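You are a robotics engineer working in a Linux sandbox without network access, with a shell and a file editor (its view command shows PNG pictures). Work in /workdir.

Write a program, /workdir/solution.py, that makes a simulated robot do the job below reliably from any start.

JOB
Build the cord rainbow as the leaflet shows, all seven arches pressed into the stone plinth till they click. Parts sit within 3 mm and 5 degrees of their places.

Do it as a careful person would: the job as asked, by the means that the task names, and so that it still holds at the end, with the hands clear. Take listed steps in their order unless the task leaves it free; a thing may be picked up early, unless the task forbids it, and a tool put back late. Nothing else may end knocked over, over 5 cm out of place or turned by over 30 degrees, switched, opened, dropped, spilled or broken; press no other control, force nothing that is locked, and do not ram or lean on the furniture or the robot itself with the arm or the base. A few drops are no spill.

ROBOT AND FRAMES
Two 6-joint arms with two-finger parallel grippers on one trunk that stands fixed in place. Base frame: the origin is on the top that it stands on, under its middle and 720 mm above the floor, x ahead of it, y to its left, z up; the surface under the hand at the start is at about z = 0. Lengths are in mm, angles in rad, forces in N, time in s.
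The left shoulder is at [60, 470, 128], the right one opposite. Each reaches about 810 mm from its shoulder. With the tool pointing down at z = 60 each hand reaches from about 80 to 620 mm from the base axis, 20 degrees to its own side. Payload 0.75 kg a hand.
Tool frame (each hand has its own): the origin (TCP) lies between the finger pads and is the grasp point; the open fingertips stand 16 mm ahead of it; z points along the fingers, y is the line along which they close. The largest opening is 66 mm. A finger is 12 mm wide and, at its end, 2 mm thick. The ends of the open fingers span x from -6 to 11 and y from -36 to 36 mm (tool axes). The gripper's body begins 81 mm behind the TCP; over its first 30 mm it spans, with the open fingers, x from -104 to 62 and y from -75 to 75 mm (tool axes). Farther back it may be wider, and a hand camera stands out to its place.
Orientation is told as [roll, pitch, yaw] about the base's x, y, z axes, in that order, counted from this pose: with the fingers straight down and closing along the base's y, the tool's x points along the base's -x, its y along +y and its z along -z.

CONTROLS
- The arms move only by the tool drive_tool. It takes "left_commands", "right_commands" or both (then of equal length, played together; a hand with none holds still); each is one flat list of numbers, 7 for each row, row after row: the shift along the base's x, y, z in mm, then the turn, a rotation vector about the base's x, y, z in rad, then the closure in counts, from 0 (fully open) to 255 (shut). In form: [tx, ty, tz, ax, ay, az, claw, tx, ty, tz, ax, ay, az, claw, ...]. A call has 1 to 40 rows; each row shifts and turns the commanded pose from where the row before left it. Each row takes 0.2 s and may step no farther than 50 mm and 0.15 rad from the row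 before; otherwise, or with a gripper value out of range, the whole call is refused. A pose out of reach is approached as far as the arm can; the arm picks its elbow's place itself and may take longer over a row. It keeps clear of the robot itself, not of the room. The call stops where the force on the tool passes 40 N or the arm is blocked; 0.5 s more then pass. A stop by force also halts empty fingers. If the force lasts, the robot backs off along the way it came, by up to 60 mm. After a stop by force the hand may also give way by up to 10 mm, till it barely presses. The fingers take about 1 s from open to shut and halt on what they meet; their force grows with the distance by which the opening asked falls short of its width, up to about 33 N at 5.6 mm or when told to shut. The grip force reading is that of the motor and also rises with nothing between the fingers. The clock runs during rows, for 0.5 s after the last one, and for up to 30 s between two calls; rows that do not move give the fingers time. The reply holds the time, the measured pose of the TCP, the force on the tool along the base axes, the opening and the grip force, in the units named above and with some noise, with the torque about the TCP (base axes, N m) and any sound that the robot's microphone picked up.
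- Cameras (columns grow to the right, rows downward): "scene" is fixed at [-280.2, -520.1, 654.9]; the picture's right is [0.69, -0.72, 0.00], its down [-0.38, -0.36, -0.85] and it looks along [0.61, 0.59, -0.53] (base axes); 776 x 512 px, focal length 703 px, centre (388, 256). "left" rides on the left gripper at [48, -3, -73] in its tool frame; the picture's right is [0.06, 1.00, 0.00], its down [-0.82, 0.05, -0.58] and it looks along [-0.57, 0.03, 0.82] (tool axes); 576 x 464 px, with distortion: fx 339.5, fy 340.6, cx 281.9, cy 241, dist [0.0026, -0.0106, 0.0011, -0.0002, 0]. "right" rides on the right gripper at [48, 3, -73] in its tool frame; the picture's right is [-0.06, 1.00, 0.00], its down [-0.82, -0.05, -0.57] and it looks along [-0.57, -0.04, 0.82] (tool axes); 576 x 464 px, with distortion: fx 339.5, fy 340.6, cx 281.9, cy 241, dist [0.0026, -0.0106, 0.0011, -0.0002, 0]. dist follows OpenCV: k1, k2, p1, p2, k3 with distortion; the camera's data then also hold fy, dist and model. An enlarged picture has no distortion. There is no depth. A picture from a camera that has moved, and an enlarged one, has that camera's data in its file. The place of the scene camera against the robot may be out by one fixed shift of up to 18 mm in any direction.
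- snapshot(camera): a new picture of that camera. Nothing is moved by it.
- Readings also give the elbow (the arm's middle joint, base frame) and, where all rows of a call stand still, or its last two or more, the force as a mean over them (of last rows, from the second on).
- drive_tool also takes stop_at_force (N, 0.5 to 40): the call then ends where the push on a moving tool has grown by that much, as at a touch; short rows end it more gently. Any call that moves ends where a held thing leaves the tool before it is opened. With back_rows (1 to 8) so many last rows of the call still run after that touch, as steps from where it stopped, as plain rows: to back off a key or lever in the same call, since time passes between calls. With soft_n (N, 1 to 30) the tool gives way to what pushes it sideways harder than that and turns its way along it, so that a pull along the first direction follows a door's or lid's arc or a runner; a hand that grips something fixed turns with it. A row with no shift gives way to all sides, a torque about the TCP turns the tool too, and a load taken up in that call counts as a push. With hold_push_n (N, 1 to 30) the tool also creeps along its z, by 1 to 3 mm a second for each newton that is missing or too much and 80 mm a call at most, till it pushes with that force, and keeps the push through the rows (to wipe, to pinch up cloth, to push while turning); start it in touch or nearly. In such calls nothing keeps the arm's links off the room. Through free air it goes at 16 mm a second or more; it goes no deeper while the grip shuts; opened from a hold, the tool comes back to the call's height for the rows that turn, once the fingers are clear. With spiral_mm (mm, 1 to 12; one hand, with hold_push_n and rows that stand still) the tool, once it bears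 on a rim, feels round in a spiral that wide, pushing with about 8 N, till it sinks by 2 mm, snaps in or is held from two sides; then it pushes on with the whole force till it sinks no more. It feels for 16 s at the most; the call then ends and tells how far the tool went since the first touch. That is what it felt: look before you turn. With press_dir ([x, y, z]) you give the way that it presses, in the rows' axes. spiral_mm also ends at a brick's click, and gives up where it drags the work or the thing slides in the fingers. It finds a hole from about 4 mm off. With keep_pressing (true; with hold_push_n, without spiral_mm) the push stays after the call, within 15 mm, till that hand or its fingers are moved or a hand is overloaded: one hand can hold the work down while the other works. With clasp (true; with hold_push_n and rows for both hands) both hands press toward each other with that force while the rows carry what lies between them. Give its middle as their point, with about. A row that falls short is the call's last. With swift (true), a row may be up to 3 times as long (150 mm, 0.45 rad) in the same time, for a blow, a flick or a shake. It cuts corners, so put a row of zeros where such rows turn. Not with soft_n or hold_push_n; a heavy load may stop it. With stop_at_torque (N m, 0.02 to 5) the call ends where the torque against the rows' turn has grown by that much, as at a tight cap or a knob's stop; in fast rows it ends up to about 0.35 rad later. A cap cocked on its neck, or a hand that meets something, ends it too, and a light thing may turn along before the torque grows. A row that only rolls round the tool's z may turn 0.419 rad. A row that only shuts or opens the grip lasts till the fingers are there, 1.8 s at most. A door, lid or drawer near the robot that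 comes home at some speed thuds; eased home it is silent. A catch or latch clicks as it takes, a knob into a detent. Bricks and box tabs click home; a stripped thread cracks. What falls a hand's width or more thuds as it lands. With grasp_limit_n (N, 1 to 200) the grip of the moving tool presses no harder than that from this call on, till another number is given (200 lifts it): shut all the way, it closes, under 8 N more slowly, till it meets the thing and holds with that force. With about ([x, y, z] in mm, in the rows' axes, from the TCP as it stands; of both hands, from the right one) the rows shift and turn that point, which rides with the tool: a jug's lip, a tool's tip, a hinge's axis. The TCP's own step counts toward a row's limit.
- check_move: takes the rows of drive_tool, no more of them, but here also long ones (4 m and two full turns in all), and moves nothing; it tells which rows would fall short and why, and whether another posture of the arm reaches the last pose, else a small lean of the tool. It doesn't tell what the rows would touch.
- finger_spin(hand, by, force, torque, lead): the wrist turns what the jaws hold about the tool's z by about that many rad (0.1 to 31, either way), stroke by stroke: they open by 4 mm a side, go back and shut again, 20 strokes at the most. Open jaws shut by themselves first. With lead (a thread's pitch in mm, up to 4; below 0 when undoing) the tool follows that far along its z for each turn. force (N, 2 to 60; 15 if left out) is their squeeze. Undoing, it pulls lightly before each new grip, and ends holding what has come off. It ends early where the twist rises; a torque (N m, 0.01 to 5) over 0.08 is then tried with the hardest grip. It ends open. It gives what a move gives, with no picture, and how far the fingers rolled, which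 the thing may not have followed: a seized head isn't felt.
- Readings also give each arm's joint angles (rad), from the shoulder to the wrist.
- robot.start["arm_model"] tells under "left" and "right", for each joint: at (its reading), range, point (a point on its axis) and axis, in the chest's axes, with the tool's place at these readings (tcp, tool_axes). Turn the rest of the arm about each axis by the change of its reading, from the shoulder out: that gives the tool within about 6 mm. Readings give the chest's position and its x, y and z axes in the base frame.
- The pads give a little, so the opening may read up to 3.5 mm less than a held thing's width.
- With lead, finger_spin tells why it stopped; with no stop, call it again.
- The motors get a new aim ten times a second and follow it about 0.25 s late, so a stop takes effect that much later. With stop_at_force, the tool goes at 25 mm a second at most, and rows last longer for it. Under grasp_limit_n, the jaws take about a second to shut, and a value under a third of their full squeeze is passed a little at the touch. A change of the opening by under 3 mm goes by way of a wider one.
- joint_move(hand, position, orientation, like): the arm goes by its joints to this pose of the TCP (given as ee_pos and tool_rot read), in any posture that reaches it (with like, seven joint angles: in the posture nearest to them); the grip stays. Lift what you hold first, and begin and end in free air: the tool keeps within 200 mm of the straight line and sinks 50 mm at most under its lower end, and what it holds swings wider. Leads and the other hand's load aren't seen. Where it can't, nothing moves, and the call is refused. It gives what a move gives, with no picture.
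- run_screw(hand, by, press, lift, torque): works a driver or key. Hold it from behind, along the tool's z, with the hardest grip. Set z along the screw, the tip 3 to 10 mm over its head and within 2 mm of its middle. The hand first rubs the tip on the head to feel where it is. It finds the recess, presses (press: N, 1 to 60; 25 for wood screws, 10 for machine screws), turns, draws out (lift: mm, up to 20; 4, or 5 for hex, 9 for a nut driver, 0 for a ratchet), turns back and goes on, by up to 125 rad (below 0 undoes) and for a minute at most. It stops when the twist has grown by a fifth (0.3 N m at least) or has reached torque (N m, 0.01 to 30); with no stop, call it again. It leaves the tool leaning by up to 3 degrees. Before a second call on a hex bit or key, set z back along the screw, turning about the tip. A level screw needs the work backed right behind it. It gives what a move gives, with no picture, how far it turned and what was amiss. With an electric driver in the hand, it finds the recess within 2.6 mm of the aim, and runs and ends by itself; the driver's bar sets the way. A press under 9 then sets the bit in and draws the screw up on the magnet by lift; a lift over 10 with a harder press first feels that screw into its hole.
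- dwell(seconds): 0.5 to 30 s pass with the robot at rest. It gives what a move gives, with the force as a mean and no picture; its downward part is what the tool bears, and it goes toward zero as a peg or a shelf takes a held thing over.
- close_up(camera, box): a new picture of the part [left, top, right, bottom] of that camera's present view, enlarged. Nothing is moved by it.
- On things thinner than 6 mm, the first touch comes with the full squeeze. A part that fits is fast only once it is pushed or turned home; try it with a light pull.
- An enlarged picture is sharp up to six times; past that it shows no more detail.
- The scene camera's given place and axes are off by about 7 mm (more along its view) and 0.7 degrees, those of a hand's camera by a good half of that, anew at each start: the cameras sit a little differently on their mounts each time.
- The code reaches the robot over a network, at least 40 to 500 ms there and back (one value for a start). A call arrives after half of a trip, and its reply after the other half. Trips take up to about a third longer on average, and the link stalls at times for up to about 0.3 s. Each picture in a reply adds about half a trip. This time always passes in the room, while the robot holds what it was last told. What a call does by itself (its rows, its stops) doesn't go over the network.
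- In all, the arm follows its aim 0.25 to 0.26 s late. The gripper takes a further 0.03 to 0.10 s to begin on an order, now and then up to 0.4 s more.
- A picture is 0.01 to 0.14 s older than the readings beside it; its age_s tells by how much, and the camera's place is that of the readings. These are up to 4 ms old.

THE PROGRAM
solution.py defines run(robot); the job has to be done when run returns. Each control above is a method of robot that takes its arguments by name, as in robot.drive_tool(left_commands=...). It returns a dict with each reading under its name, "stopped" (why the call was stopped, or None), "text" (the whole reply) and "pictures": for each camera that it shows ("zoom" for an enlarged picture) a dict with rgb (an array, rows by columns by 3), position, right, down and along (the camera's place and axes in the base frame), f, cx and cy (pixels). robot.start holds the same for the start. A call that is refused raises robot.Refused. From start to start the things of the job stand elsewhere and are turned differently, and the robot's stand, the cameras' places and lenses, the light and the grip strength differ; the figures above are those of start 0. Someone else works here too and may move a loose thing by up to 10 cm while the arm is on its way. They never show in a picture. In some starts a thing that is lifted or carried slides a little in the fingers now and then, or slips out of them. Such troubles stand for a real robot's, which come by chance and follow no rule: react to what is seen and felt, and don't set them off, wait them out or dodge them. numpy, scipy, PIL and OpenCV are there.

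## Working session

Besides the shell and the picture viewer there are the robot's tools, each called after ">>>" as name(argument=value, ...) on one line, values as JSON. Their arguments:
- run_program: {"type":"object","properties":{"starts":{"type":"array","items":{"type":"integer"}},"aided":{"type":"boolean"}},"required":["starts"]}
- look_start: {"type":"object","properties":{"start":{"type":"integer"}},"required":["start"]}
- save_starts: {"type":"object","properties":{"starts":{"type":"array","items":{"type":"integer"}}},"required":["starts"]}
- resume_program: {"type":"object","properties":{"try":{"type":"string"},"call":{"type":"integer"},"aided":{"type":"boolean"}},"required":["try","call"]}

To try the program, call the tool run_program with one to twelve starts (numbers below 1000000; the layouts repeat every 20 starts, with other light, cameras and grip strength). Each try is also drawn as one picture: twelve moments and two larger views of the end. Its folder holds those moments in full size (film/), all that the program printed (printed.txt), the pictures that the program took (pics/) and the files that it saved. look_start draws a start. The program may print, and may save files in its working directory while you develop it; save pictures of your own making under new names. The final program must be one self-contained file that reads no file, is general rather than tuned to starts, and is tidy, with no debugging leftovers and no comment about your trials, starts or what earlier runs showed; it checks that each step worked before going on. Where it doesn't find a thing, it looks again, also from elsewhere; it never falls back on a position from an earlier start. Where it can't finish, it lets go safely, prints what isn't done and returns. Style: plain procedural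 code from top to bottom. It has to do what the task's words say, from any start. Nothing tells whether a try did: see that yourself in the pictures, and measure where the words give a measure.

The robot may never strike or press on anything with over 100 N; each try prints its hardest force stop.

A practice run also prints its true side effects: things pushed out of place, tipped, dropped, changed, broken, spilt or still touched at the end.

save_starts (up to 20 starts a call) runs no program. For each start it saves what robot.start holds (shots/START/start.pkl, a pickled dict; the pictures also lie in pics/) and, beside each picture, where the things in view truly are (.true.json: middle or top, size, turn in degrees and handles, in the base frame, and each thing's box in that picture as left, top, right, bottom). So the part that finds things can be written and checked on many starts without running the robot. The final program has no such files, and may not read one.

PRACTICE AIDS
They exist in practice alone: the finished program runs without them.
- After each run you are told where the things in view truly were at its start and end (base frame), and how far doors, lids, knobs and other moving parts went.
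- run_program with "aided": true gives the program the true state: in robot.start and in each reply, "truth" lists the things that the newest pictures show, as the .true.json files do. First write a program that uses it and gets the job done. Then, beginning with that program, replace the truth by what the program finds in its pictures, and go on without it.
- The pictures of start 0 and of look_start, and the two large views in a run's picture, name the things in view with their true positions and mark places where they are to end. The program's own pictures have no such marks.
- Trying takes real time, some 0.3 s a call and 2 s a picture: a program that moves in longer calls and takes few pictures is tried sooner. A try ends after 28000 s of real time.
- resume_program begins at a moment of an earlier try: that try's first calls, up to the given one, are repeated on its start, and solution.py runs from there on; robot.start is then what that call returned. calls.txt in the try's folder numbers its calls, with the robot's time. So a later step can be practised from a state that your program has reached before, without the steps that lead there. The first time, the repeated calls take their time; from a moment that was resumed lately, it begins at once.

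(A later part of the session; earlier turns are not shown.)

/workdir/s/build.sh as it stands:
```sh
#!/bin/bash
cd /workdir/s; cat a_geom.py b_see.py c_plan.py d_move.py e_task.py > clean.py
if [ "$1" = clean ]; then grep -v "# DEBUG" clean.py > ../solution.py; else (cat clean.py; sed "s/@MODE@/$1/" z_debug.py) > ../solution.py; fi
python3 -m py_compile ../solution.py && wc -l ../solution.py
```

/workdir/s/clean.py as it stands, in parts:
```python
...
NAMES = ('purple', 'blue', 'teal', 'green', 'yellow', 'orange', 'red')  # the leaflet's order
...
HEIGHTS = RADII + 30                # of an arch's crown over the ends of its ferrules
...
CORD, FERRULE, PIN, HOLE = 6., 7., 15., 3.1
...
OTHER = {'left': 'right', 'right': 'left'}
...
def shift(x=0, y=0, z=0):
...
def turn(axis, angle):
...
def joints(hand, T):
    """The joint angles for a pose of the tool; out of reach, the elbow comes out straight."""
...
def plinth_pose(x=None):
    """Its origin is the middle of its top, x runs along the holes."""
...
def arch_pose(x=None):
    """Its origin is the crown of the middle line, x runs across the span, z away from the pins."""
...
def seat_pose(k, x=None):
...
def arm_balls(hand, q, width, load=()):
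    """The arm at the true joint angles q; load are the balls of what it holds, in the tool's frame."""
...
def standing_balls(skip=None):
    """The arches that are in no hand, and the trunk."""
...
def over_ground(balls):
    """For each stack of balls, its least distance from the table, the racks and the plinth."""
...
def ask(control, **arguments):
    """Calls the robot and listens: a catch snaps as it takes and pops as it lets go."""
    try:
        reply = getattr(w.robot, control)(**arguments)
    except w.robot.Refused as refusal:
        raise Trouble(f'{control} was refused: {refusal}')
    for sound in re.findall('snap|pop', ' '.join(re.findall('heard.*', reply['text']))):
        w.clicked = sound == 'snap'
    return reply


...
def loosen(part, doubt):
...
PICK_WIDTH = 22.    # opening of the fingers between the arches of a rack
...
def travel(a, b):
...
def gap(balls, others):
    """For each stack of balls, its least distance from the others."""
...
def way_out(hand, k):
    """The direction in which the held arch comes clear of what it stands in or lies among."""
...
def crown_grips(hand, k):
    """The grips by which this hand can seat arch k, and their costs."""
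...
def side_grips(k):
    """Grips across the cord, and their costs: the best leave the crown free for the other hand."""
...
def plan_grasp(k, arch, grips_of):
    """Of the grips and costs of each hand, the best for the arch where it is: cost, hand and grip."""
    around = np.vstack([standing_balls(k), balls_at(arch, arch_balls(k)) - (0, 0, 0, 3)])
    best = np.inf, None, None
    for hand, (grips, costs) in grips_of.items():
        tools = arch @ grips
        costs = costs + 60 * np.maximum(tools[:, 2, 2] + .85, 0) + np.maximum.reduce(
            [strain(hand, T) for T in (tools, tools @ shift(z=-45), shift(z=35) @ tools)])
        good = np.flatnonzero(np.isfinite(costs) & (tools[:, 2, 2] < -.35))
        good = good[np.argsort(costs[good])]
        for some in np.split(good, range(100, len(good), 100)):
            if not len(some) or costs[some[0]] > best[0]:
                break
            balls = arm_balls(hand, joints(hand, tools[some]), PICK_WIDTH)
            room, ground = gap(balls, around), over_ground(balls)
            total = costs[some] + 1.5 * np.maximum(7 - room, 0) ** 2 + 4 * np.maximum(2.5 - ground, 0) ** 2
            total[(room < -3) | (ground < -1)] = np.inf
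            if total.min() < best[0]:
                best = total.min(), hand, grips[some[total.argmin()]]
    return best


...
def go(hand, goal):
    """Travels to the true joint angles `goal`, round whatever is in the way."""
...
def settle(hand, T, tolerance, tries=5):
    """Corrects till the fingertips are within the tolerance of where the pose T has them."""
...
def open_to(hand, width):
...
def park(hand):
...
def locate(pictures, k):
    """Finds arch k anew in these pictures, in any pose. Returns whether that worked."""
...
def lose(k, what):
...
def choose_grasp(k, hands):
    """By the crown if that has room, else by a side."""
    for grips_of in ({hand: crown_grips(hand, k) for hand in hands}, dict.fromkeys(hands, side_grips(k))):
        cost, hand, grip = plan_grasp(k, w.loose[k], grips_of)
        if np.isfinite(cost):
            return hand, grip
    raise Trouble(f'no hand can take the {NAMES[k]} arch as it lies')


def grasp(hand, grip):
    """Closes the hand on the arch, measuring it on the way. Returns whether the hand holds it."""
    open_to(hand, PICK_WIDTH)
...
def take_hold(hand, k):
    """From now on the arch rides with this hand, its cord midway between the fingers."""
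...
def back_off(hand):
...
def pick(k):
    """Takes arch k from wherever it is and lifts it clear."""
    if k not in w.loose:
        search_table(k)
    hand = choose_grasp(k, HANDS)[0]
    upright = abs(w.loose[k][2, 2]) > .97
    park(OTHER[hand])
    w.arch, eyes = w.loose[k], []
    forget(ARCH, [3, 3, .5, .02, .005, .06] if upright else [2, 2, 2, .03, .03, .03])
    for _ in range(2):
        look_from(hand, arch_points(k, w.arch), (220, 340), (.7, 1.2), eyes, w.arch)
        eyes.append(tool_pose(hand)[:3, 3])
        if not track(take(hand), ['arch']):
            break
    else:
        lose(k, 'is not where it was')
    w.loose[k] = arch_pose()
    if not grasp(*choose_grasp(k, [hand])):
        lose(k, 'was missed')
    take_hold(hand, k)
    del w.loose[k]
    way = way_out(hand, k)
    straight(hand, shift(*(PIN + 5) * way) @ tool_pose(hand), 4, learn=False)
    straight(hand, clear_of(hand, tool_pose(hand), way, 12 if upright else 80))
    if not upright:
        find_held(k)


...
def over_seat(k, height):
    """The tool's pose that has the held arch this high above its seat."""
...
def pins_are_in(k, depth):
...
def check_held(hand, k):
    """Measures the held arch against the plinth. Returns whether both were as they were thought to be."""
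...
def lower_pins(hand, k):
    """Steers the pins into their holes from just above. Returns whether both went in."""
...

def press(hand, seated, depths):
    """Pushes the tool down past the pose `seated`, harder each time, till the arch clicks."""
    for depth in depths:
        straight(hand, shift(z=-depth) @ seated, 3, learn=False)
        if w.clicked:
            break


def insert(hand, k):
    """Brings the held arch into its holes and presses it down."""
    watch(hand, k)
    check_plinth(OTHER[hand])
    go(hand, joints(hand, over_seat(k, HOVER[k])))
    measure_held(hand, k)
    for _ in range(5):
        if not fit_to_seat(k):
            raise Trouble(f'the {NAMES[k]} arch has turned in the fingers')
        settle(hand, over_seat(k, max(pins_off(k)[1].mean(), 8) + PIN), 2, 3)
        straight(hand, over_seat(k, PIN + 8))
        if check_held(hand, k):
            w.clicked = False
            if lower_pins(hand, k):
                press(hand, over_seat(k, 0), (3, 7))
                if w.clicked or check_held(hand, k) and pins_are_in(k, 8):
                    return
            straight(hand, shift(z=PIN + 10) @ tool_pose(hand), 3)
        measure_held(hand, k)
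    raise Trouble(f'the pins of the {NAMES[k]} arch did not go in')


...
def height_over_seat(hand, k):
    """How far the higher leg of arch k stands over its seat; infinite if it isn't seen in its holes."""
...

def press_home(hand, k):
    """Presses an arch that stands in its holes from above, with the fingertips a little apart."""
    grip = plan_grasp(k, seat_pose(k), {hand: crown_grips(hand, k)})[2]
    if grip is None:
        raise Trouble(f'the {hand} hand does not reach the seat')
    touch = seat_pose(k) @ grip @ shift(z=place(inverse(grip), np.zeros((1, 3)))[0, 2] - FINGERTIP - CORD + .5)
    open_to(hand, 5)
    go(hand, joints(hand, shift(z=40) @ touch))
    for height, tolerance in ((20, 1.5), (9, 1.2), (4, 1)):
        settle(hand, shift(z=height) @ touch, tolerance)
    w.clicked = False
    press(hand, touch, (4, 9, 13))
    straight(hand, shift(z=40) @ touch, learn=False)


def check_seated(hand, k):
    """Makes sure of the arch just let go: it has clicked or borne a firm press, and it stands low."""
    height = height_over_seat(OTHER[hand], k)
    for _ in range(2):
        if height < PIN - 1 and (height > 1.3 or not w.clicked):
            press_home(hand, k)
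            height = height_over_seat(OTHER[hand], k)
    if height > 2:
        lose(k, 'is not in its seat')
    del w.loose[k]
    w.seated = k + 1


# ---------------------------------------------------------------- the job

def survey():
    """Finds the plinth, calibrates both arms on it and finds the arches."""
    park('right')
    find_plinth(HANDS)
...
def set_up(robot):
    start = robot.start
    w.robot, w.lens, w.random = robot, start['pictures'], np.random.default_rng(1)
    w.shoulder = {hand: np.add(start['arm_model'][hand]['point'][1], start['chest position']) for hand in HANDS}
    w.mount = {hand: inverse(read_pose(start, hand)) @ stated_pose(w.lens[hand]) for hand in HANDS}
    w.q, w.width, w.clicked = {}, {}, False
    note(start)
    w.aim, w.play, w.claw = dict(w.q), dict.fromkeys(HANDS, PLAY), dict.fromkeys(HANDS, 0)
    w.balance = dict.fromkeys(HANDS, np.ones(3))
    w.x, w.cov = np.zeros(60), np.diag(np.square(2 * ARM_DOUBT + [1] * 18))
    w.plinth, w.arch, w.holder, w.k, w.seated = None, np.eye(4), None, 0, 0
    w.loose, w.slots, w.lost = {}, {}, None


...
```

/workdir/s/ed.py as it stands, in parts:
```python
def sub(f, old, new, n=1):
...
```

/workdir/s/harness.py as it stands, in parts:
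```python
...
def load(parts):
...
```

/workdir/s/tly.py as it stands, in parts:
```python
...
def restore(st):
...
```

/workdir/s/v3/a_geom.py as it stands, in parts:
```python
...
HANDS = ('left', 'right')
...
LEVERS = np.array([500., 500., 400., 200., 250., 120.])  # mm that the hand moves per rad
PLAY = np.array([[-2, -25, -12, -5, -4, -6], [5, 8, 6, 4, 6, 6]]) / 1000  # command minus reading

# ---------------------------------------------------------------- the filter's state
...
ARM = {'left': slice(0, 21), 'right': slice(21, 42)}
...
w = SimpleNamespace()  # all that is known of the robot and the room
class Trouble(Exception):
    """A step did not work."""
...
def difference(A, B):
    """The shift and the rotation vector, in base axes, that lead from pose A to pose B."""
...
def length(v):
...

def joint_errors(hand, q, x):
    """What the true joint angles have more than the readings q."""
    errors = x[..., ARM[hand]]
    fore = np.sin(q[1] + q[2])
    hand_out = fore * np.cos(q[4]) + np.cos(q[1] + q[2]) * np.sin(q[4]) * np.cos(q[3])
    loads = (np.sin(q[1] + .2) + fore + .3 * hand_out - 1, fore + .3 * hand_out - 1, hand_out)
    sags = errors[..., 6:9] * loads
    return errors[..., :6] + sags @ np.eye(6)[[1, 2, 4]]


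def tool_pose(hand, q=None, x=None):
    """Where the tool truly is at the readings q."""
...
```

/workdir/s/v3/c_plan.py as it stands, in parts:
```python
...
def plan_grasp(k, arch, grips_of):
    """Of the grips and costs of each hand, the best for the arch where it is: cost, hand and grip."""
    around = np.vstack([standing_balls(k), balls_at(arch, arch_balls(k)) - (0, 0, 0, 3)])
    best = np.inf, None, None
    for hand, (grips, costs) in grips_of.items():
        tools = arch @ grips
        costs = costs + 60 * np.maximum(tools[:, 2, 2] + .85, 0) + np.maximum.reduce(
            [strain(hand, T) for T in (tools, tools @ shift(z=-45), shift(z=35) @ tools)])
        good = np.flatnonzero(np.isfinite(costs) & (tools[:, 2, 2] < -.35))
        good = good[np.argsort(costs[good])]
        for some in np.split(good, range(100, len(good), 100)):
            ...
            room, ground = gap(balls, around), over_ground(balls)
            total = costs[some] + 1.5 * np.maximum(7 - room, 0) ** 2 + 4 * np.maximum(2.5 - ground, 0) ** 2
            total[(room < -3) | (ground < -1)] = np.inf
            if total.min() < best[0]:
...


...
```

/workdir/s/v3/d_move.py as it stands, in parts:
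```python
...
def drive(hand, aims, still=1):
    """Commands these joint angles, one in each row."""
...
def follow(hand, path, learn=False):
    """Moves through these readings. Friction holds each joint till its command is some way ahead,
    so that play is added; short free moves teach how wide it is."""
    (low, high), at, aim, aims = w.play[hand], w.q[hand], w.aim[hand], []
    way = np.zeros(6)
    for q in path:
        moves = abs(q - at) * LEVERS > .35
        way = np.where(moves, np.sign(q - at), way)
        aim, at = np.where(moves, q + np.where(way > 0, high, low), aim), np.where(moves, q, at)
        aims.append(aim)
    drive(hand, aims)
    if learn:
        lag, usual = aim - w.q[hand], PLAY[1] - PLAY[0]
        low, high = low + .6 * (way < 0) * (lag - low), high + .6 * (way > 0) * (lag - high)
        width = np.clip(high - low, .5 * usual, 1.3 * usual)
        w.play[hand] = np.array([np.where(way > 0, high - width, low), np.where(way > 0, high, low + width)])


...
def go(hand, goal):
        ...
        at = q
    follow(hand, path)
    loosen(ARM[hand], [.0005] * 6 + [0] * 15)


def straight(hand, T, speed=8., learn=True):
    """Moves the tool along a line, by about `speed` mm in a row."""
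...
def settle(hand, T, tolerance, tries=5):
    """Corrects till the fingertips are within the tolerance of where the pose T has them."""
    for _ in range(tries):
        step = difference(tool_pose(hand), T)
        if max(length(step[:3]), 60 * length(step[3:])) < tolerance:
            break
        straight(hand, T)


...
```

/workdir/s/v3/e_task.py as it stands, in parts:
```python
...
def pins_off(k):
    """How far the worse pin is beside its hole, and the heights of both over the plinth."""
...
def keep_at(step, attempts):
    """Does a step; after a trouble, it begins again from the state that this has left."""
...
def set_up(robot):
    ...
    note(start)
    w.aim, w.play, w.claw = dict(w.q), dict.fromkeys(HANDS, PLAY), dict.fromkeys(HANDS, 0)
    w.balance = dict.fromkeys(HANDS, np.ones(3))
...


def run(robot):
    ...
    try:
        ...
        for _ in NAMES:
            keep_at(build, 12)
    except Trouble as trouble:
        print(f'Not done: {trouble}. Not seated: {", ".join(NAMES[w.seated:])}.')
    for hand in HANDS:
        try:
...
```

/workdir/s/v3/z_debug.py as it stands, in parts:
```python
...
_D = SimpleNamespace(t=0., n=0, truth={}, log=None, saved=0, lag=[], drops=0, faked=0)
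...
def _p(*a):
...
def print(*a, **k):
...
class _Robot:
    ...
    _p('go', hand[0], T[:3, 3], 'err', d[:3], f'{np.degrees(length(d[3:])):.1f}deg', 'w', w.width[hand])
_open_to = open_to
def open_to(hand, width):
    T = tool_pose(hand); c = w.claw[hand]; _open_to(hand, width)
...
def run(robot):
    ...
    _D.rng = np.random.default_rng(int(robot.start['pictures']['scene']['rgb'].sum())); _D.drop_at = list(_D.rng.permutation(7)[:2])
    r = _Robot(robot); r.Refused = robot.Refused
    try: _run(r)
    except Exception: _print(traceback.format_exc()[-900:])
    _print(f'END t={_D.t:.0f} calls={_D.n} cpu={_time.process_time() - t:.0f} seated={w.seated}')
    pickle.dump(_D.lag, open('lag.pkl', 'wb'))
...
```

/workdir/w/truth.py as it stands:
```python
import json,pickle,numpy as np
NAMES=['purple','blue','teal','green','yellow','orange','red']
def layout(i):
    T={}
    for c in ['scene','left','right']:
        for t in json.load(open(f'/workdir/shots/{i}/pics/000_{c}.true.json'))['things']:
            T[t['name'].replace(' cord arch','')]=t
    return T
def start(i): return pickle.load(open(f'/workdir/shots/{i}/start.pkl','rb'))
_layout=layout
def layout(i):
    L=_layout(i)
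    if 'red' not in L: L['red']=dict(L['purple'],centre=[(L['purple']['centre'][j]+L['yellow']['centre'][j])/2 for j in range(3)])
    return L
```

```bash
cd /workdir/s; cat lagplot.py; cat harness.py; cat > lagfit.py <<'EOF'
import pickle, glob, numpy as np
np.set_printoptions(precision=1, suppress=True, linewidth=200)
LEV=np.array([500,500,400,200,250,120.])
R=[]
for f in sorted(glob.glob('../runs/017_*/lag.pkl')+glob.glob('../runs/018_*/lag.pkl')):
    if '018_start43' in f: continue
    for (hand,q0,aim0,path,aim,q,a,k,holding,kk,F,Tq,n) in pickle.load(open(f,'rb')):
        learn = (a and a[0]) or k.get('learn')
        is_go = not a and not k
        if not (learn or is_go): continue
        pts=np.vstack([q0,path]); way=np.zeros(6); dist=np.zeros(6)
        d=np.diff(pts,axis=0)
        for j in range(6):
            # length of the last monotone stretch
            s=np.sign(d[-1,j]); t=0
            for x in d[::-1,j]:
                if x*s<-1e-5: break
                t+=abs(x)
            way[j]=s; dist[j]=t*LEV[j]
        R.append((f+hand,q,aim-q,way,dist,is_go,holding,(q-q0)*LEV))
def loads(q):
    fore=np.sin(q[1]+q[2]); ho=fore*np.cos(q[4])+np.cos(q[1]+q[2])*np.sin(q[4])*np.cos(q[3])
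    return np.sin(q[1]+.2)+fore+.3*ho, fore+.3*ho, ho, np.sin(q[4])*np.sin(q[3])*fore
ids=np.array([r[0] for r in R]); Q=np.array([r[1] for r in R]); L=np.array([loads(r[1]) for r in R]); lag=np.array([r[2] for r in R])*1000; way=np.array([r[3] for r in R]); dist=np.array([r[4] for r in R]); go=np.array([r[5] for r in R])
print(len(R))
for j,feat in enumerate([L[:,0],L[:,0],L[:,1],L[:,3],L[:,2],L[:,2]]):
  for s in (-1,1):
    for name,sel in (('go',go),('str',~go)):
        m=(way[:,j]==s)&(dist[:,j]>(25 if name=='go' else 4))&sel
        if m.sum()<10: continue
        A=np.c_[np.ones(m.sum()),feat[m]]; c=np.linalg.lstsq(A,lag[m,j],rcond=None)[0]; res=lag[m,j]-A@c
        mean=np.array([res[ids[m]==i].mean() for i in np.unique(ids[m])]); within=np.concatenate([res[ids[m]==i]-res[ids[m]==i].mean() for i in np.unique(ids[m])])
        print(j+1,s,name,m.sum(),'coef',c,'mean %.1f sd0 %.1f sd %.1f between %.1f within %.1f'%(lag[m,j].mean(),lag[m,j].std(),res.std(),mean.std(),within.std()), 'feat', np.round(np.percentile(feat[m],[5,50,95]),2).tolist())
EOF
python3 lagfit.py
```

```text
import pickle,glob,numpy as np,cv2,sys
from harness import *
m=load(['a_geom'])
def loads(q):
    fore=np.sin(q[1]+q[2]); ho=fore*np.cos(q[4])+np.cos(q[1]+q[2])*np.sin(q[4])*np.cos(q[3])
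    return np.sin(q[1]+.2)+fore+.3*ho, fore+.3*ho, ho
runs=sorted(glob.glob('../runs/017_*/lag.pkl'))[:3]
W,H=260,230; im=np.full((H*len(runs)*2,W*6,3),255,np.uint8)
for r,f in enumerate(runs):
    L=pickle.load(open(f,'rb'))
    for hi,hand in enumerate(m.HANDS):
        y0=(2*r+hi)*H
        for j in range(6):
            cv2.rectangle(im,(j*W,y0),(j*W+W-1,y0+H-1),(0,0,0)); cv2.line(im,(j*W,y0+H//2),(j*W+W,y0+H//2),(200,200,200))
            for v in(-.02,.02): cv2.line(im,(j*W,int(y0+H/2-v*2800)),(j*W+W,int(y0+H/2-v*2800)),(230,230,230))
        for (h,q0,aim0,path,aim,q,a,k,hold,kk,F,Tq,n) in L:
            if h!=hand: continue
            lo=loads(q); long=m.length((q-q0)*m.LEVERS)>60
            xs=[q[0]/3.2+.5,lo[0]/2.6,lo[1]/1.6,.5+q[3]/4,.5+lo[2]/2.4,.5+q[5]/6]
            for j in range(6):
                d=q[j]-q0[j]
                if abs(d)*m.LEVERS[j]<.5: continue
                if long: d=path[-1][j]-path[max(-len(path),-4)][j]
                c=(0,0,255) if d>0 else (255,0,0)
                p=(int(j*W+xs[j]*W),int(y0+H/2-np.clip(aim[j]-q[j],-.04,.04)*2800))
                cv2.circle(im,p,3 if long else 1,c,1 if long else -1)
cv2.imwrite('/tmp/o.png',im)
import sys,pickle,numpy as np,types
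sys.path.insert(0,'/workdir/w')
np.set_printoptions(precision=2,suppress=True,linewidth=200)
def load(parts):
    m=types.ModuleType('sol'); exec(compile(''.join(open(f'/workdir/s/{p}.py').read() for p in parts),'sol','exec'),m.__dict__); return m
def init(m,S):
    w=m.w
    w.lens=S['pictures']; w.shoulder={h:np.array(S['arm_model'][h]['point'][1])+S['chest position'] for h in m.HANDS}
    rp=lambda r,h: m.pose(m.Rotation.from_euler('xyz',r[h+'_tool_rot']).as_matrix(),r[h+'_ee_pos'])@m.DOWN
    m.rp=rp
    w.mount={h:m.inverse(rp(S,h))@m.stated_pose(S['pictures'][h]) for h in m.HANDS}
    w.q={h:m.joints(h,rp(S,h)) for h in m.HANDS}; w.width={h:66 for h in m.HANDS}
    w.random=np.random.default_rng(0); w.x=np.zeros(60); w.cov=np.diag(np.square(m.ARM_DOUBT*2+[1]*18))
    w.plinth=None; w.holder=None; w.loose={}; w.seated=0; w.k=0; w.arch=np.eye(4)
def setpic(m,pic,cam,r):
    for h in m.HANDS: m.w.q[h]=m.joints(h,m.rp(r,h)); m.w.width[h]=r[h+'_width']
    pic=dict(pic,camera=cam)
    if cam!='scene': pic['q']=m.joints(cam,m.stated_pose(pic)@m.inverse(m.w.mount[cam]))
    return pic
def overlay(m,pic,name=None,s=1):
    import cv2
    marks,x,sur=m.w.last_fit; im=cv2.resize(np.ascontiguousarray(pic['rgb'][...,::-1]),None,fx=s,fy=s)
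    for k in marks:
        T=m.nudge(x[m.SHAKE])@m.inverse(m.camera_pose(pic,x))@k.part.pose(x)
        for p in m.project(pic,m.place(T,k.part.points)): cv2.circle(im,(int((p[0]+.5)*s),int((p[1]+.5)*s)),1,(0,0,0),-1)
        e=m.misses(pic,k,x[None])[0]
        for p,d in zip(m.project(pic,m.place(T,k.points)),e): cv2.circle(im,(int((p[0]+.5)*s),int((p[1]+.5)*s)),1,(255,255,255) if abs(d)<.2+2*k.part.noise+.7*k.pixel else (255,0,255),-1)
    if name: cv2.imwrite(name,im)
    return im
def report(m,pic):
    marks,x,sur=m.w.last_fit
    return ' '.join(f"{k.part.name}:{k.close}/{len(k.points)}/{k.free} rms{np.median(abs(m.misses(pic,k,x[None])[0])) if len(k.points) else -1:.2f}" for k in marks)+f' sur{sur:.0f}'
2074
1 -1 go 408 coef [-2. -0.] mean -2.0 sd0 4.0 sd 4.0 between 1.9 within 3.5 feat [0.61, 1.06, 1.72]
1 -1 str 61 coef [-3.1  0.8] mean -2.1 sd0 3.2 sd 3.2 between 2.5 within 2.2 feat [0.92, 1.23, 1.74]
1 1 go 414 coef [ 5.1 -1.8] mean 3.0 sd0 3.7 sd 3.6 between 1.7 within 3.2 feat [0.62, 1.15, 1.76]
1 1 str 67 coef [ 3.9 -0.5] mean 3.3 sd0 2.7 sd 2.7 between 1.9 within 2.3 feat [0.81, 1.33, 1.9]
2 -1 go 339 coef [ -0.3 -26.4] mean -22.5 sd0 8.8 sd 3.9 between 2.1 within 3.2 feat [0.6, 0.65, 1.46]
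2 -1 str 189 coef [ -4.1 -24.9] mean -39.2 sd0 10.0 sd 4.7 between 2.5 within 3.9 feat [0.88, 1.36, 1.89]
2 1 go 449 coef [ 7.8 -7. ] mean -1.2 sd0 4.5 sd 4.0 between 1.7 within 3.6 feat [0.77, 1.3, 1.79]
2 1 str 291 coef [ 7.9 -7.5] mean -1.0 sd0 4.4 sd 3.6 between 2.0 within 3.0 feat [0.75, 1.1, 1.83]
3 -1 go 350 coef [-5.9 -9.6] mean -15.7 sd0 7.7 sd 7.7 between 4.1 within 6.5 feat [0.92, 1.02, 1.17]
3 -1 str 152 coef [-15.6   0.1] mean -15.5 sd0 7.2 sd 7.2 between 4.4 within 5.8 feat [0.92, 1.01, 1.12]
3 1 go 414 coef [ 4.5 -4.2] mean 0.4 sd0 5.4 sd 5.3 between 3.1 within 4.3 feat [0.9, 0.95, 1.15]
3 1 str 351 coef [ 3.1 -0.6] mean 2.6 sd0 6.6 sd 6.6 between 4.1 within 5.3 feat [0.85, 0.99, 1.13]
4 -1 go 354 coef [-2.5  8.8] mean -3.7 sd0 4.1 sd 3.3 between 1.2 within 3.1 feat [-0.67, -0.05, 0.28]
4 -1 str 21 coef [-2.8 12. ] mean -3.5 sd0 4.4 sd 3.4 between 2.1 within 2.8 feat [-0.34, -0.11, 0.27]
4 1 go 323 coef [2.3 9.6] mean 4.6 sd0 4.4 sd 3.3 between 1.4 within 3.0 feat [-0.18, 0.24, 0.72]
4 1 str 19 coef [ 4.4 17. ] mean 5.0 sd0 5.3 sd 4.1 between 3.8 within 2.3 feat [-0.26, -0.0, 0.35]
5 -1 go 373 coef [-3.3 -1.3] mean -3.6 sd0 5.1 sd 5.1 between 2.4 within 4.5 feat [-0.12, 0.21, 0.68]
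5 -1 str 329 coef [-4.9 -4. ] mean -5.3 sd0 5.5 sd 5.4 between 3.5 within 4.3 feat [-0.13, 0.02, 0.49]
5 1 go 342 coef [ 4.3 -4.5] mean 4.2 sd0 4.9 sd 4.8 between 2.7 within 3.9 feat [-0.33, 0.01, 0.43]
5 1 str 112 coef [ 4.4 -1.2] mean 4.3 sd0 4.7 sd 4.7 between 3.0 within 3.8 feat [-0.13, 0.05, 0.42]
6 -1 go 406 coef [-3.4  0.1] mean -3.4 sd0 4.6 sd 4.6 between 2.0 within 4.1 feat [-0.24, 0.02, 0.59]
6 -1 str 10 coef [-3.6 -3.3] mean -4.4 sd0 5.1 sd 5.1 between 4.4 within 2.3 feat [0.0, 0.33, 0.44]
6 1 go 387 coef [ 4.9 -3.6] mean 4.4 sd0 5.3 sd 5.3 between 2.4 within 4.7 feat [-0.22, 0.05, 0.62]
6 1 str 12 coef [ 4.1 -2.6] mean 3.3 sd0 3.0 sd 3.0 between 1.8 within 2.6 feat [0.08, 0.3, 0.57]
```

```bash
cd /workdir/s; cat ed.py; cat > e1.py <<'EOF'
from ed import sub
sub('a_geom.py', """PLAY = np.array([[-2, -25, -12, -5, -4, -6], [5, 8, 6, 4, 6, 6]]) / 1000  # command minus reading
""", """# a joint's command minus its reading as it turns down and up, and what the shoulder's load adds
PLAY = np.array([[-2, -27, -15, -3.5, -4.5, -4], [3, .5, 1.5, 4.5, 4, 4]]) / 1000
LOAD_PLAY = np.array([[0, -26, 0, 0, 0, 0], [0, -7, 0, 0, 0, 0]]) / 1000
""")
sub('a_geom.py', '''def joint_errors(hand, q, x):
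    """What the true joint angles have more than the readings q."""
    errors = x[..., ARM[hand]]
    fore = np.sin(q[1] + q[2])
    hand_out = fore * np.cos(q[4]) + np.cos(q[1] + q[2]) * np.sin(q[4]) * np.cos(q[3])
    loads = (np.sin(q[1] + .2) + fore + .3 * hand_out - 1, fore + .3 * hand_out - 1, hand_out)
    sags = errors[..., 6:9] * loads
    return errors[..., :6] + sags @ np.eye(6)[[1, 2, 4]]
''', '''def loads(q):
    """How much more than usual the arm's weight pulls on shoulder, elbow and wrist."""
    fore = np.sin(q[1] + q[2])
    hand_out = fore * np.cos(q[4]) + np.cos(q[1] + q[2]) * np.sin(q[4]) * np.cos(q[3])
    return np.sin(q[1] + .2) + fore + .3 * hand_out - 1, fore + .3 * hand_out - 1, hand_out


def joint_errors(hand, q, x):
    """What the true joint angles have more than the readings q."""
    errors = x[..., ARM[hand]]
    return errors[..., :6] + (errors[..., 6:9] * loads(q)) @ np.eye(6)[[1, 2, 4]]
''')
sub('d_move.py', '''    (low, high), at, aim, aims = w.play[hand], w.q[hand], w.aim[hand], []
    way = np.zeros(6)
    for q in path:
        moves = abs(q - at) * LEVERS > .35
        way = np.where(moves, np.sign(q - at), way)
        aim, at = np.where(moves, q + np.where(way > 0, high, low), aim), np.where(moves, q, at)
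        aims.append(aim)
    drive(hand, aims)
    if learn:
        lag, usual = aim - w.q[hand], PLAY[1] - PLAY[0]
        low, high = low + .6 * (way < 0) * (lag - low), high + .6 * (way > 0) * (lag - high)
        width = np.clip(high - low, .5 * usual, 1.3 * usual)
        w.play[hand] = np.array([np.where(way > 0, high - width, low), np.where(way > 0, high, low + width)])
''', '''    at, aim, aims, way = w.q[hand], w.aim[hand], [], np.zeros(6)
    for q in path:
        low, high = PLAY + LOAD_PLAY * loads(q)[0] + w.play[hand]
        moves = abs(q - at) * LEVERS > .35
        way = np.where(moves, np.sign(q - at), way)
        aim, at = np.where(moves, q + np.where(way > 0, high, low), aim), np.where(moves, q, at)
        aims.append(aim)
    drive(hand, aims)
    if learn and travel(at, w.q[hand]) < 12:
        shares = np.where([way < 0, way > 0], .6, .25)  # some of a miss is common to both ways
        w.play[hand] = np.clip(w.play[hand] + shares * (at - w.q[hand]) * abs(way), -.018, .018)
''')
sub('d_move.py', '''    follow(hand, path)
    loosen(''', '''    w.play[hand] = w.play[hand] / 2  # friction differs from place to place
    follow(hand, path)
    loosen(''')
sub('d_move.py', '''    for _ in range(tries):
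        step = difference(tool_pose(hand), T)
        if max(length(step[:3]), 60 * length(step[3:])) < tolerance:
            break
        straight(hand, T)
''', '''    for number in range(tries):
        step = difference(tool_pose(hand), T)
        if max(length(step[:3]), 60 * length(step[3:])) < tolerance:
            break
        if length(step[:3]) > (12, 6)[number > 1] and number:
            raise Trouble(f'the {hand} hand is blocked')
        straight(hand, T)
''')
sub('e_task.py', "dict.fromkeys(HANDS, PLAY)", "dict.fromkeys(HANDS, np.zeros((2, 6)))")
EOF
python3 e1.py; cat tplan2.py | head -50; cat tly.py
```

```text
def sub(f, old, new, n=1):
    s=open(f).read(); assert s.count(old)==n, (f, old, s.count(old)); open(f,'w').write(s.replace(old,new))
from harness import *
import truth,time
m=load(['a_geom','b_see','c_plan','d_move','e_task']); w=m.w
def setup(i):
    S=truth.start(i); L=truth.layout(i); m.set_up(types.SimpleNamespace(start=S))
    p=L['stone plinth']; w.plinth=m.shift(*p['centre'][:2],34)@m.turn('z',np.radians(p['yaw']))
    for k,n in enumerate(m.NAMES):
        w.slots[k]=m.shift(*L[n]['centre'][:2],22)@m.turn('z',np.radians(L[n]['yaw'])); w.loose[k]=w.slots[k]@m.shift(z=m.HEIGHTS[k])
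    for h in m.HANDS: w.q[h]=m.joints(h,m.shift(250,.92*w.shoulder[h][1],330)@m.DOWN)
if __name__=='__main__':
  mode=sys.argv[1]; rng=np.random.default_rng(0)
  for i in map(int,sys.argv[2:]):
    setup(i); out=[]; t0=time.time()
    for k in range(7):
        w.k=w.seated=k
        if mode=='up':
            c,h,g=m.plan_grasp(k,w.loose[k],{h:m.crown_grips(h,k) for h in m.HANDS})
            out.append(f'{h and h[0]}{c:.0f}')
        else:
            for _ in range(200):
                s=rng.uniform(); c=w.slots[k][:3,3]*s+(1-s)*w.plinth[:3,3]+rng.normal(0,50,3)
                T=m.shift(c[0],c[1],6.2)@m.turn('z',rng.uniform(0,7))@m.turn('x',np.pi/2)@m.shift(z=m.HEIGHTS[k]/2)
                b=m.balls_at(T,m.arch_balls(k))
                if m.over_ground(b)>0 and b[:,0].max()<450 and b[:,0].min()>70: break
            else: out.append('skip'); del w.loose[k]; continue
            w.loose[k]=T; s=''
            try:
                h,g=m.choose_grasp(k,m.HANDS); s=h[0]
                q0=dict(w.q); w.q[h]=m.joints(h,T@g); w.arch=T; m.take_hold(h,k); del w.loose[k]
                s+=f'^{m.way_out(h,k)[2]:.1f}'
                for _ in range(3):
                    if m.fit_to_seat(k): break
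                    tk=m.OTHER[w.holder]; 
                    q,g=m.plan_hand_over(*m.crown_grips(tk,k)) or m.plan_hand_over(*m.side_grips(k)); w.q[w.holder]=q; w.q[tk]=q0[tk]; w.width[w.holder]=11
                    v=m.plan_view(tk,m.arch_points(k,m.arch_pose()),(200,340),(-.2,1.3)); w.q[tk]=v; w.width[tk]=22
                    above=m.clear_of(tk,m.arch_pose()@g,-(m.arch_pose()@g)[:3,2],40); n=len(m.plan_route(tk,m.joints(tk,above)))
                    w.q[tk]=m.joints(tk,m.arch_pose()@g); gv=w.holder; m.take_hold(tk,k); s+=f'>{tk[0]}{n}'
                    w.q[gv]=m.joints(gv,m.tool_pose(gv)@m.shift(z=-50)); m.plan_route(gv,q0[gv]); w.q[gv]=q0[gv]
                    m.plan_route(tk,m.joints(tk,m.over_seat(k,m.HOVER[k])))
                s+=' ok' if m.fit_to_seat(k) else ' UNFIT'
            except m.Trouble as e: s+=f' [{e}] {T[:2,3].round()}'
            w.holder=None; out.append(s); w.width=dict.fromkeys(m.HANDS,66)
            for h in m.HANDS: w.q[h]=m.joints(h,m.shift(250,.92*w.shoulder[h][1],330)@m.DOWN)
        w.loose.pop(k,None)
    print(i,' | '.join(out),f'{time.time()-t0:.0f}s',flush=True)
import sys,pickle,cv2
from harness import *
m=load(['a_geom','b_see','c_plan','d_move','e_task']); w=m.w
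S=pickle.load(open('/workdir/shots/0/start.pkl','rb'))
def restore(st):
    w.__dict__.update(pickle.loads(st)); w.lens=S['pictures']
if __name__=='__main__':
    st,pics,k,truth=pickle.load(open(sys.argv[1],'rb')); restore(st)
    T,sh=m.search_anyhow(pics,k); print(sh,truth,m.place(T,m.vector([0],0,-(m.HEIGHTS[k]+m.PIN-m.CORD)/2))[0],np.degrees(np.arccos(T[2,2])))
    ims=[]
    for p in pics:
        im=np.ascontiguousarray(p['rgb'][...,::-1]).copy()
        im[m.cord_map(p,k)>0]=(255,255,0)
        for q in m.project(p,m.place(m.inverse(m.camera_pose(p))@T,m.arch_line(k,4)[0])): cv2.circle(im,(int(q[0]),int(q[1])),1,(0,0,0),-1)
        ims.append(im)
    cv2.imwrite('/tmp/o.png',np.vstack([np.hstack(ims[:2]),np.hstack(ims[2:4])]))
```

```bash
cd /workdir/s; cat > e2.py <<'EOF'
from ed import sub
sub('d_move.py', '''    for number in range(tries):
        step = difference(tool_pose(hand), T)
        if max(length(step[:3]), 60 * length(step[3:])) < tolerance:
            break
        if length(step[:3]) > (12, 6)[number > 1] and number:
            raise Trouble(f'the {hand} hand is blocked')
        straight(hand, T)
''', '''    for number in range(tries):
        step = difference(tool_pose(hand), T)
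        if max(length(step[:3]), 60 * length(step[3:])) < tolerance:
            break
        straight(hand, T)
        if length(tool_pose(hand)[:3, 3] - T[:3, 3]) > (7 if number else 12):
            raise Trouble(f'the {hand} hand is blocked')
''')
sub('b_see.py', '''    for sound in re.findall('snap|pop', ' '.join(re.findall('heard.*', reply['text']))):
        w.clicked = sound == 'snap'
''', '''    heard = ' '.join(re.findall('heard.*', reply['text']))
    w.clicks += heard.count('snap') - heard.count('pop')
''')
sub('c_plan.py', '''        good = np.flatnonzero(np.isfinite(costs) & (tools[:, 2, 2] < -.35))
''', '''        costs += 60 * sum(length(tools[:, :3, 3] - spot) < 20 for spot in w.tried)
        good = np.flatnonzero(np.isfinite(costs) & (tools[:, 2, 2] < -.35))
''')
sub('e_task.py', '''    """By the crown if that has room, else by a side."""
    for grips_of in ({hand: crown_grips(hand, k) for hand in hands}, dict.fromkeys(hands, side_grips(k))):
        cost, hand, grip = plan_grasp(k, w.loose[k], grips_of)
        if np.isfinite(cost):
            return hand, grip
    raise Trouble(f'no hand can take the {NAMES[k]} arch as it lies')
''', '''    """By the crown if that has room, else by a side."""
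    cost, hand, grip = plan_grasp(k, w.loose[k], {hand: crown_grips(hand, k) for hand in hands})
    if cost > HAND_OVER_COST:
        by_side = plan_grasp(k, w.loose[k], dict.fromkeys(hands, side_grips(k)))
        if by_side[0] + HAND_OVER_COST < cost:
            cost, hand, grip = by_side
    if hand is None:
        raise Trouble(f'no hand can take the {NAMES[k]} arch as it lies')
    return hand, grip
''')
sub('c_plan.py', '''HOVER =''', '''HAND_OVER_COST = 80.  # a grip has to be this much better to be worth a change of hands
HOVER =''')
sub('e_task.py', '''    if not grasp(*choose_grasp(k, [hand])):
        lose(k, 'was missed')
''', '''    grip = choose_grasp(k, [hand])[1]
    w.tried.append((w.loose[k] @ grip)[:3, 3])
    if not grasp(hand, grip):
        lose(k, 'was missed')
    w.tried = []
''')
sub('e_task.py', '''def press(hand, seated, depths):
    """Pushes the tool down past the pose `seated`, harder each time, till the arch clicks."""
    for depth in depths:
        straight(hand, shift(z=-depth) @ seated, 3, learn=False)
        if w.clicked:
            break
''', '''def press(hand, seated, clicks):
    """Pushes the tool down past the pose `seated`, harder each time. Returns whether the count of
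    arches clicked in has come up to `clicks`."""
    for depth in (3, 7):
        straight(hand, shift(z=-depth) @ seated, 3, learn=False)
        if w.clicks >= clicks:
            return True
    return False
''')
sub('e_task.py', '''            w.clicked = False
            if lower_pins(hand, k):
                press(hand, over_seat(k, 0), (3, 7))
                if w.clicked or check_held(hand, k) and pins_are_in(k, 8):
                    return
''', '''            clicks = w.clicks + 1
            if lower_pins(hand, k):
                if press(hand, over_seat(k, 0), clicks) or check_held(hand, k) and pins_are_in(k, 8):
                    return
''')
a=open('e_task.py').read()
i,j=a.index('def press_home'),a.index('# ---------------------------------------------------------------- the job')
a=a[:i]+'''def press_home(hand, k):
    """Presses seated arches again till all have clicked. To get at one, the fingers reach down
    on both sides of the larger ones and slide along them with a light grip."""
    grips, costs = crown_grips(hand, k)
    grip = grips[np.argmin(costs + 1000 * abs(grips[:, 1, 2]))]
    above = shift(z=40) @ seat_pose(k) @ grip
    open_to(hand, PICK_WIDTH)
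    go(hand, joints(hand, above))
    settle(hand, above, 1.5)
    for inner in range(k, max(k - 5, -1), -1):
        around = seat_pose(k) @ grip @ shift(z=(HEIGHTS[k] - HEIGHTS[inner]) / -grip[2, 2])
        settle(hand, around, 1)
        open_to(hand, 2 * CORD - 2)
        done = press(hand, around, k + 1)
        open_to(hand, PICK_WIDTH)
        if done:
            break
    back_off(hand)


def check_seated(hand, k):
    """Makes sure of the arch just let go: it stands low, and every arch has clicked in."""
    height = height_over_seat(OTHER[hand], k)
    if height < 5 and w.clicks <= k:
        press_home(hand, k)
        height = height_over_seat(OTHER[hand], k)
    if height > 2:
        lose(k, 'is not in its seat')
    del w.loose[k]
    w.seated = k + 1


'''+a[j:]
open('e_task.py','w').write(a)
sub('e_task.py', "w.q, w.width, w.clicked = {}, {}, False", "w.q, w.width, w.clicks = {}, {}, 0")
sub('e_task.py', "w.loose, w.slots, w.lost = {}, {}, None", "w.loose, w.slots, w.lost, w.tried = {}, {}, None, []")
EOF
python3 e2.py; grep -n "clicked" *.py | grep -v clean.py | grep -v "^e[0-9]"; grep -h "plan_grasp [0-9.]* \(left\|right\)" ../runs/017_*/log.txt ../runs/016_*/log.txt | awk '{print $5}' | sort -n | tail -30 | tr '\n' ' '
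```

```text
e_task.py:367:    arches clicked in has come up to `clicks`."""
e_task.py:418:    """Presses seated arches again till all have clicked. To get at one, the fingers reach down
e_task.py:438:    """Makes sure of the arch just let go: it stands low, and every arch has clicked in."""
34.9 35.0 35.0 39.7 40.2 40.3 40.9 41.0 41.0 41.0 41.3 41.7 41.9 43.5 43.6 44.9 46.4 47.4 47.4 47.4 47.4 53.0 62.8 63.0 75.2 81.1 98.3 110.5 121.2 123.6 
```

```bash
cd /workdir/s; grep -H "plan_grasp [0-9.]* \(left\|right\)" ../runs/017_*/log.txt ../runs/016_*/log.txt | awk '$6>60' | cut -c1-200; python3 tplan2.py up $(seq 0 19)
cat > t43.py <<'EOF'
from tly import *
st,pics,k,truth=pickle.load(open('../runs/018_start43/lying_358.pkl','rb')); restore(st); w.tried=[]
print(m.locate(pics,k)); w.loose[k]=m.arch_pose()
for h in m.HANDS: w.q[h]=m.joints(h,m.shift(250,.92*w.shoulder[h][1],330)@m.DOWN)
for name,g in (('crown',{h:m.crown_grips(h,k) for h in m.HANDS}),('side',dict.fromkeys(m.HANDS,m.side_grips(k)))):
    c,h,grip=m.plan_grasp(k,w.loose[k],g); T=w.loose[k]@grip
    b=m.arm_balls(h,m.joints(h,T),22); print(name,c,h,T[:3,3],T[:3,2],grip[:3,3],m.gap(b,m.standing_balls(k)),m.over_ground(b))
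    w.q[h]=m.joints(h,T); w.arch=w.loose[k]; x,c=w.x.copy(),w.cov.copy(); m.take_hold(h,k); print(m.way_out(h,k)); w.holder=None; w.x,w.cov=x,c
EOF
python3 t43.py
```

```text
../runs/017_start51/log.txt: 154.5 #73 < plan_grasp 62.8 left at [-0.7  0.7  9. ] z [ 40.5  -8.7 -91. ]
../runs/017_start51/log.txt: 164.8 #77 < plan_grasp 63.0 left at [-1.6  0.7  8.8] z [ 49.8  -8.7 -86.3]
../runs/017_start56/log.txt: 171.2 #79 < plan_grasp 110.5 left at [ 1.9  1.8 10.6] z [ 10.3 -17.4 -97.9]
../runs/017_start56/log.txt: 182.5 #83 < plan_grasp 98.3 left at [ 1.9  1.8 10.6] z [ 10.3 -17.4 -97.9]
../runs/016_start31/log.txt: 134.4 #71 < plan_grasp 81.1 left at [-6.2  0.7  6.5] z [ 40.5  -8.7 -91. ]
../runs/016_start31/log.txt: 146.0 #75 < plan_grasp 75.2 left at [-6.2  0.7  6.5] z [ 40.5  -8.7 -91. ]
../runs/016_start56/log.txt: 155.8 #71 < plan_grasp 123.6 left at [ 3.   1.8 10.3] z [  0.  -17.4 -98.5]
../runs/016_start56/log.txt: 170.9 #75 < plan_grasp 121.2 left at [ 3.   1.8 10.3] z [  0.  -17.4 -98.5]
0 l16 | r2 | l4 | r2 | l5 | r3 | l9 0s
1 l16 | r3 | l4 | r5 | l3 | r12 | l5 0s
2 l17 | r4 | l3 | r6 | l2 | r10 | l4 0s
3 l13 | r2 | l1 | r3 | l0 | r5 | l2 0s
4 l15 | r22 | l3 | r29 | l3 | l35 | l4 0s
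5 l14 | r3 | l2 | r3 | l3 | r4 | l5 0s
6 l16 | r21 | l3 | r29 | l3 | r41 | l3 0s
7 l14 | r8 | l2 | r22 | l2 | r30 | l2 0s
8 l15 | r74 | l3 | r89 | l3 | l23 | l3 0s
9 l15 | r23 | l3 | r32 | l3 | l24 | l3 0s
10 l13 | l36 | l2 | l13 | l2 | l4 | l2 0s
11 l13 | l84 | l1 | l28 | l2 | l4 | l1 0s
12 l13 | l45 | l1 | l11 | l1 | l3 | l1 0s
13 l15 | r23 | l3 | r30 | l2 | l5 | l2 0s
14 l15 | r1 | l5 | r1 | l9 | r2 | l14 0s
15 l34 | r20 | l26 | r30 | l38 | r31 | l47 0s
16 l16 | l105 | l1 | l22 | l1 | l3 | l1 0s
17 l23 | r3 | l14 | r3 | l22 | r3 | l29 0s
18 l17 | r1 | l5 | r2 | l12 | r6 | l14 0s
19 l15 | r23 | l3 | r31 | l2 | r44 | l2 0s
True
crown 210.4473621017729 right [241.62  -9.37 130.63] [ 0.69  0.39 -0.6 ] [-0.09  4.44  9.98] -2.622288750197562 75.74596864870081
[ 0.3  -0.11  0.95]
side 14.311528798210649 left [256.68  61.38 106.33] [-0.59 -0.45 -0.68] [ 67.32  -7.79 -23.61] 8.944842172683176 53.42628317714658
[0.3  0.11 0.95]
```

```bash
cd /workdir/s; cat > e3.py <<'EOF'
from ed import sub
sub('c_plan.py', 'HAND_OVER_COST = 80.  # a grip has to be this much better to be worth a change of hands', 'HAND_OVER_COST = 130.  # a grip has to be this much better to be worth a change of hands')
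sub('c_plan.py', '''            total = costs[some] + 1.5 * np.maximum(7 - room, 0) ** 2 + 4 * np.maximum(2.5 - ground, 0) ** 2
''', '''            total = (costs[some] + 1.5 * np.maximum(7 - room, 0) ** 2 + 50 * np.maximum(2.5 - room, 0)
                     + 4 * np.maximum(2.5 - ground, 0) ** 2)
''')
sub('e_task.py', '''            keep_at(build, 12)
''', '''            keep_at(build, 12)
        if w.clicks < len(NAMES):
            print(f'All arches stand in their holes, but only {w.clicks} were heard to click in.')
''')
sub('z_debug.py', '''_open_to = open_to
''', '''_build = build
def build():
    if 'pop' in _MODE and w.seated in _D.pop_at and not w.holder:
        _D.pop_at.remove(w.seated); k = w.k = w.seated - 1; hand = _D.seater; _p('FORCED POP', k)
        park(OTHER[hand]); grips, costs = crown_grips(hand, k); grip = grips[np.argmin(costs + 1000 * abs(grips[:, 1, 2]))]
        above = shift(z=40) @ seat_pose(k) @ grip; open_to(hand, PICK_WIDTH); go(hand, joints(hand, above)); settle(hand, above, 1.5)
        around = seat_pose(k) @ grip @ shift(z=14 * min(k, _D.rng.integers(1, 4)) / -grip[2, 2]); settle(hand, around, 1); open_to(hand, 0)
        c = w.clicks
        for z in (2, 4, 6):
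            straight(hand, shift(z=z) @ around, 1, learn=False)
            if w.clicks < c: break
        open_to(hand, PICK_WIDTH); straight(hand, above); print(f'popped {c - w.clicks}')
    _build()
_insert = insert
def insert(hand, k):
    _D.seater = hand; _insert(hand, k)
def _fake(what):
    a, r = _D.rng.uniform(0, 7), _D.rng.uniform(15, 100)
    centre = plinth_pose()[:3, 3] if what == 'plinth' else w.loose[w.k][:3, 3]
    M = shift(r * np.cos(a), r * np.sin(a), 0) @ shift(*centre) @ turn('z', _D.rng.normal(0, .2)) @ shift(*-centre)
    if what == 'plinth': w.plinth = M @ w.plinth
    else:
        for k in w.loose:
            if k % 2 == w.k % 2: w.loose[k], w.slots[k] = M @ w.loose[k], M @ w.slots[k]
    print(f'faked {what} {w.k} by {r:.0f}')
_watch = watch
def watch(hand, k, unlike=()):
    if 'move' in _MODE and k == _D.move_at[0]: _D.move_at[0] = -1; _fake('plinth')
    _watch(hand, k, unlike)
_pick = pick
def pick(k):
    if 'move' in _MODE and k == _D.move_at[1] and k in w.loose: _D.move_at[1] = -1; _fake('rack')
    _pick(k)
_check_held = check_held
def check_held(hand, k):
    if 'late' in _MODE and k in _D.drop_at and _D.rng.uniform() < .4:
        _D.drop_at.remove(k); _p('FORCED DROP', k, pins_off(k)); w.claw[hand] = 180; drive(hand, [], 4)
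    return _check_held(hand, k)
_open_to = open_to
''')
sub('z_debug.py', '''    r = _Robot(robot)''', '''    _D.pop_at = list(_D.rng.permutation([2, 3, 4, 5, 6])[:2]); _D.move_at = list(_D.rng.integers(0, 7, 2))
    r = _Robot(robot)''')
sub('z_debug.py', "seated={w.seated}')", "seated={w.seated} clicks={w.clicks}')")
EOF
python3 e3.py; ./build.sh pop,move
```

```text
1742 ../solution.py
```

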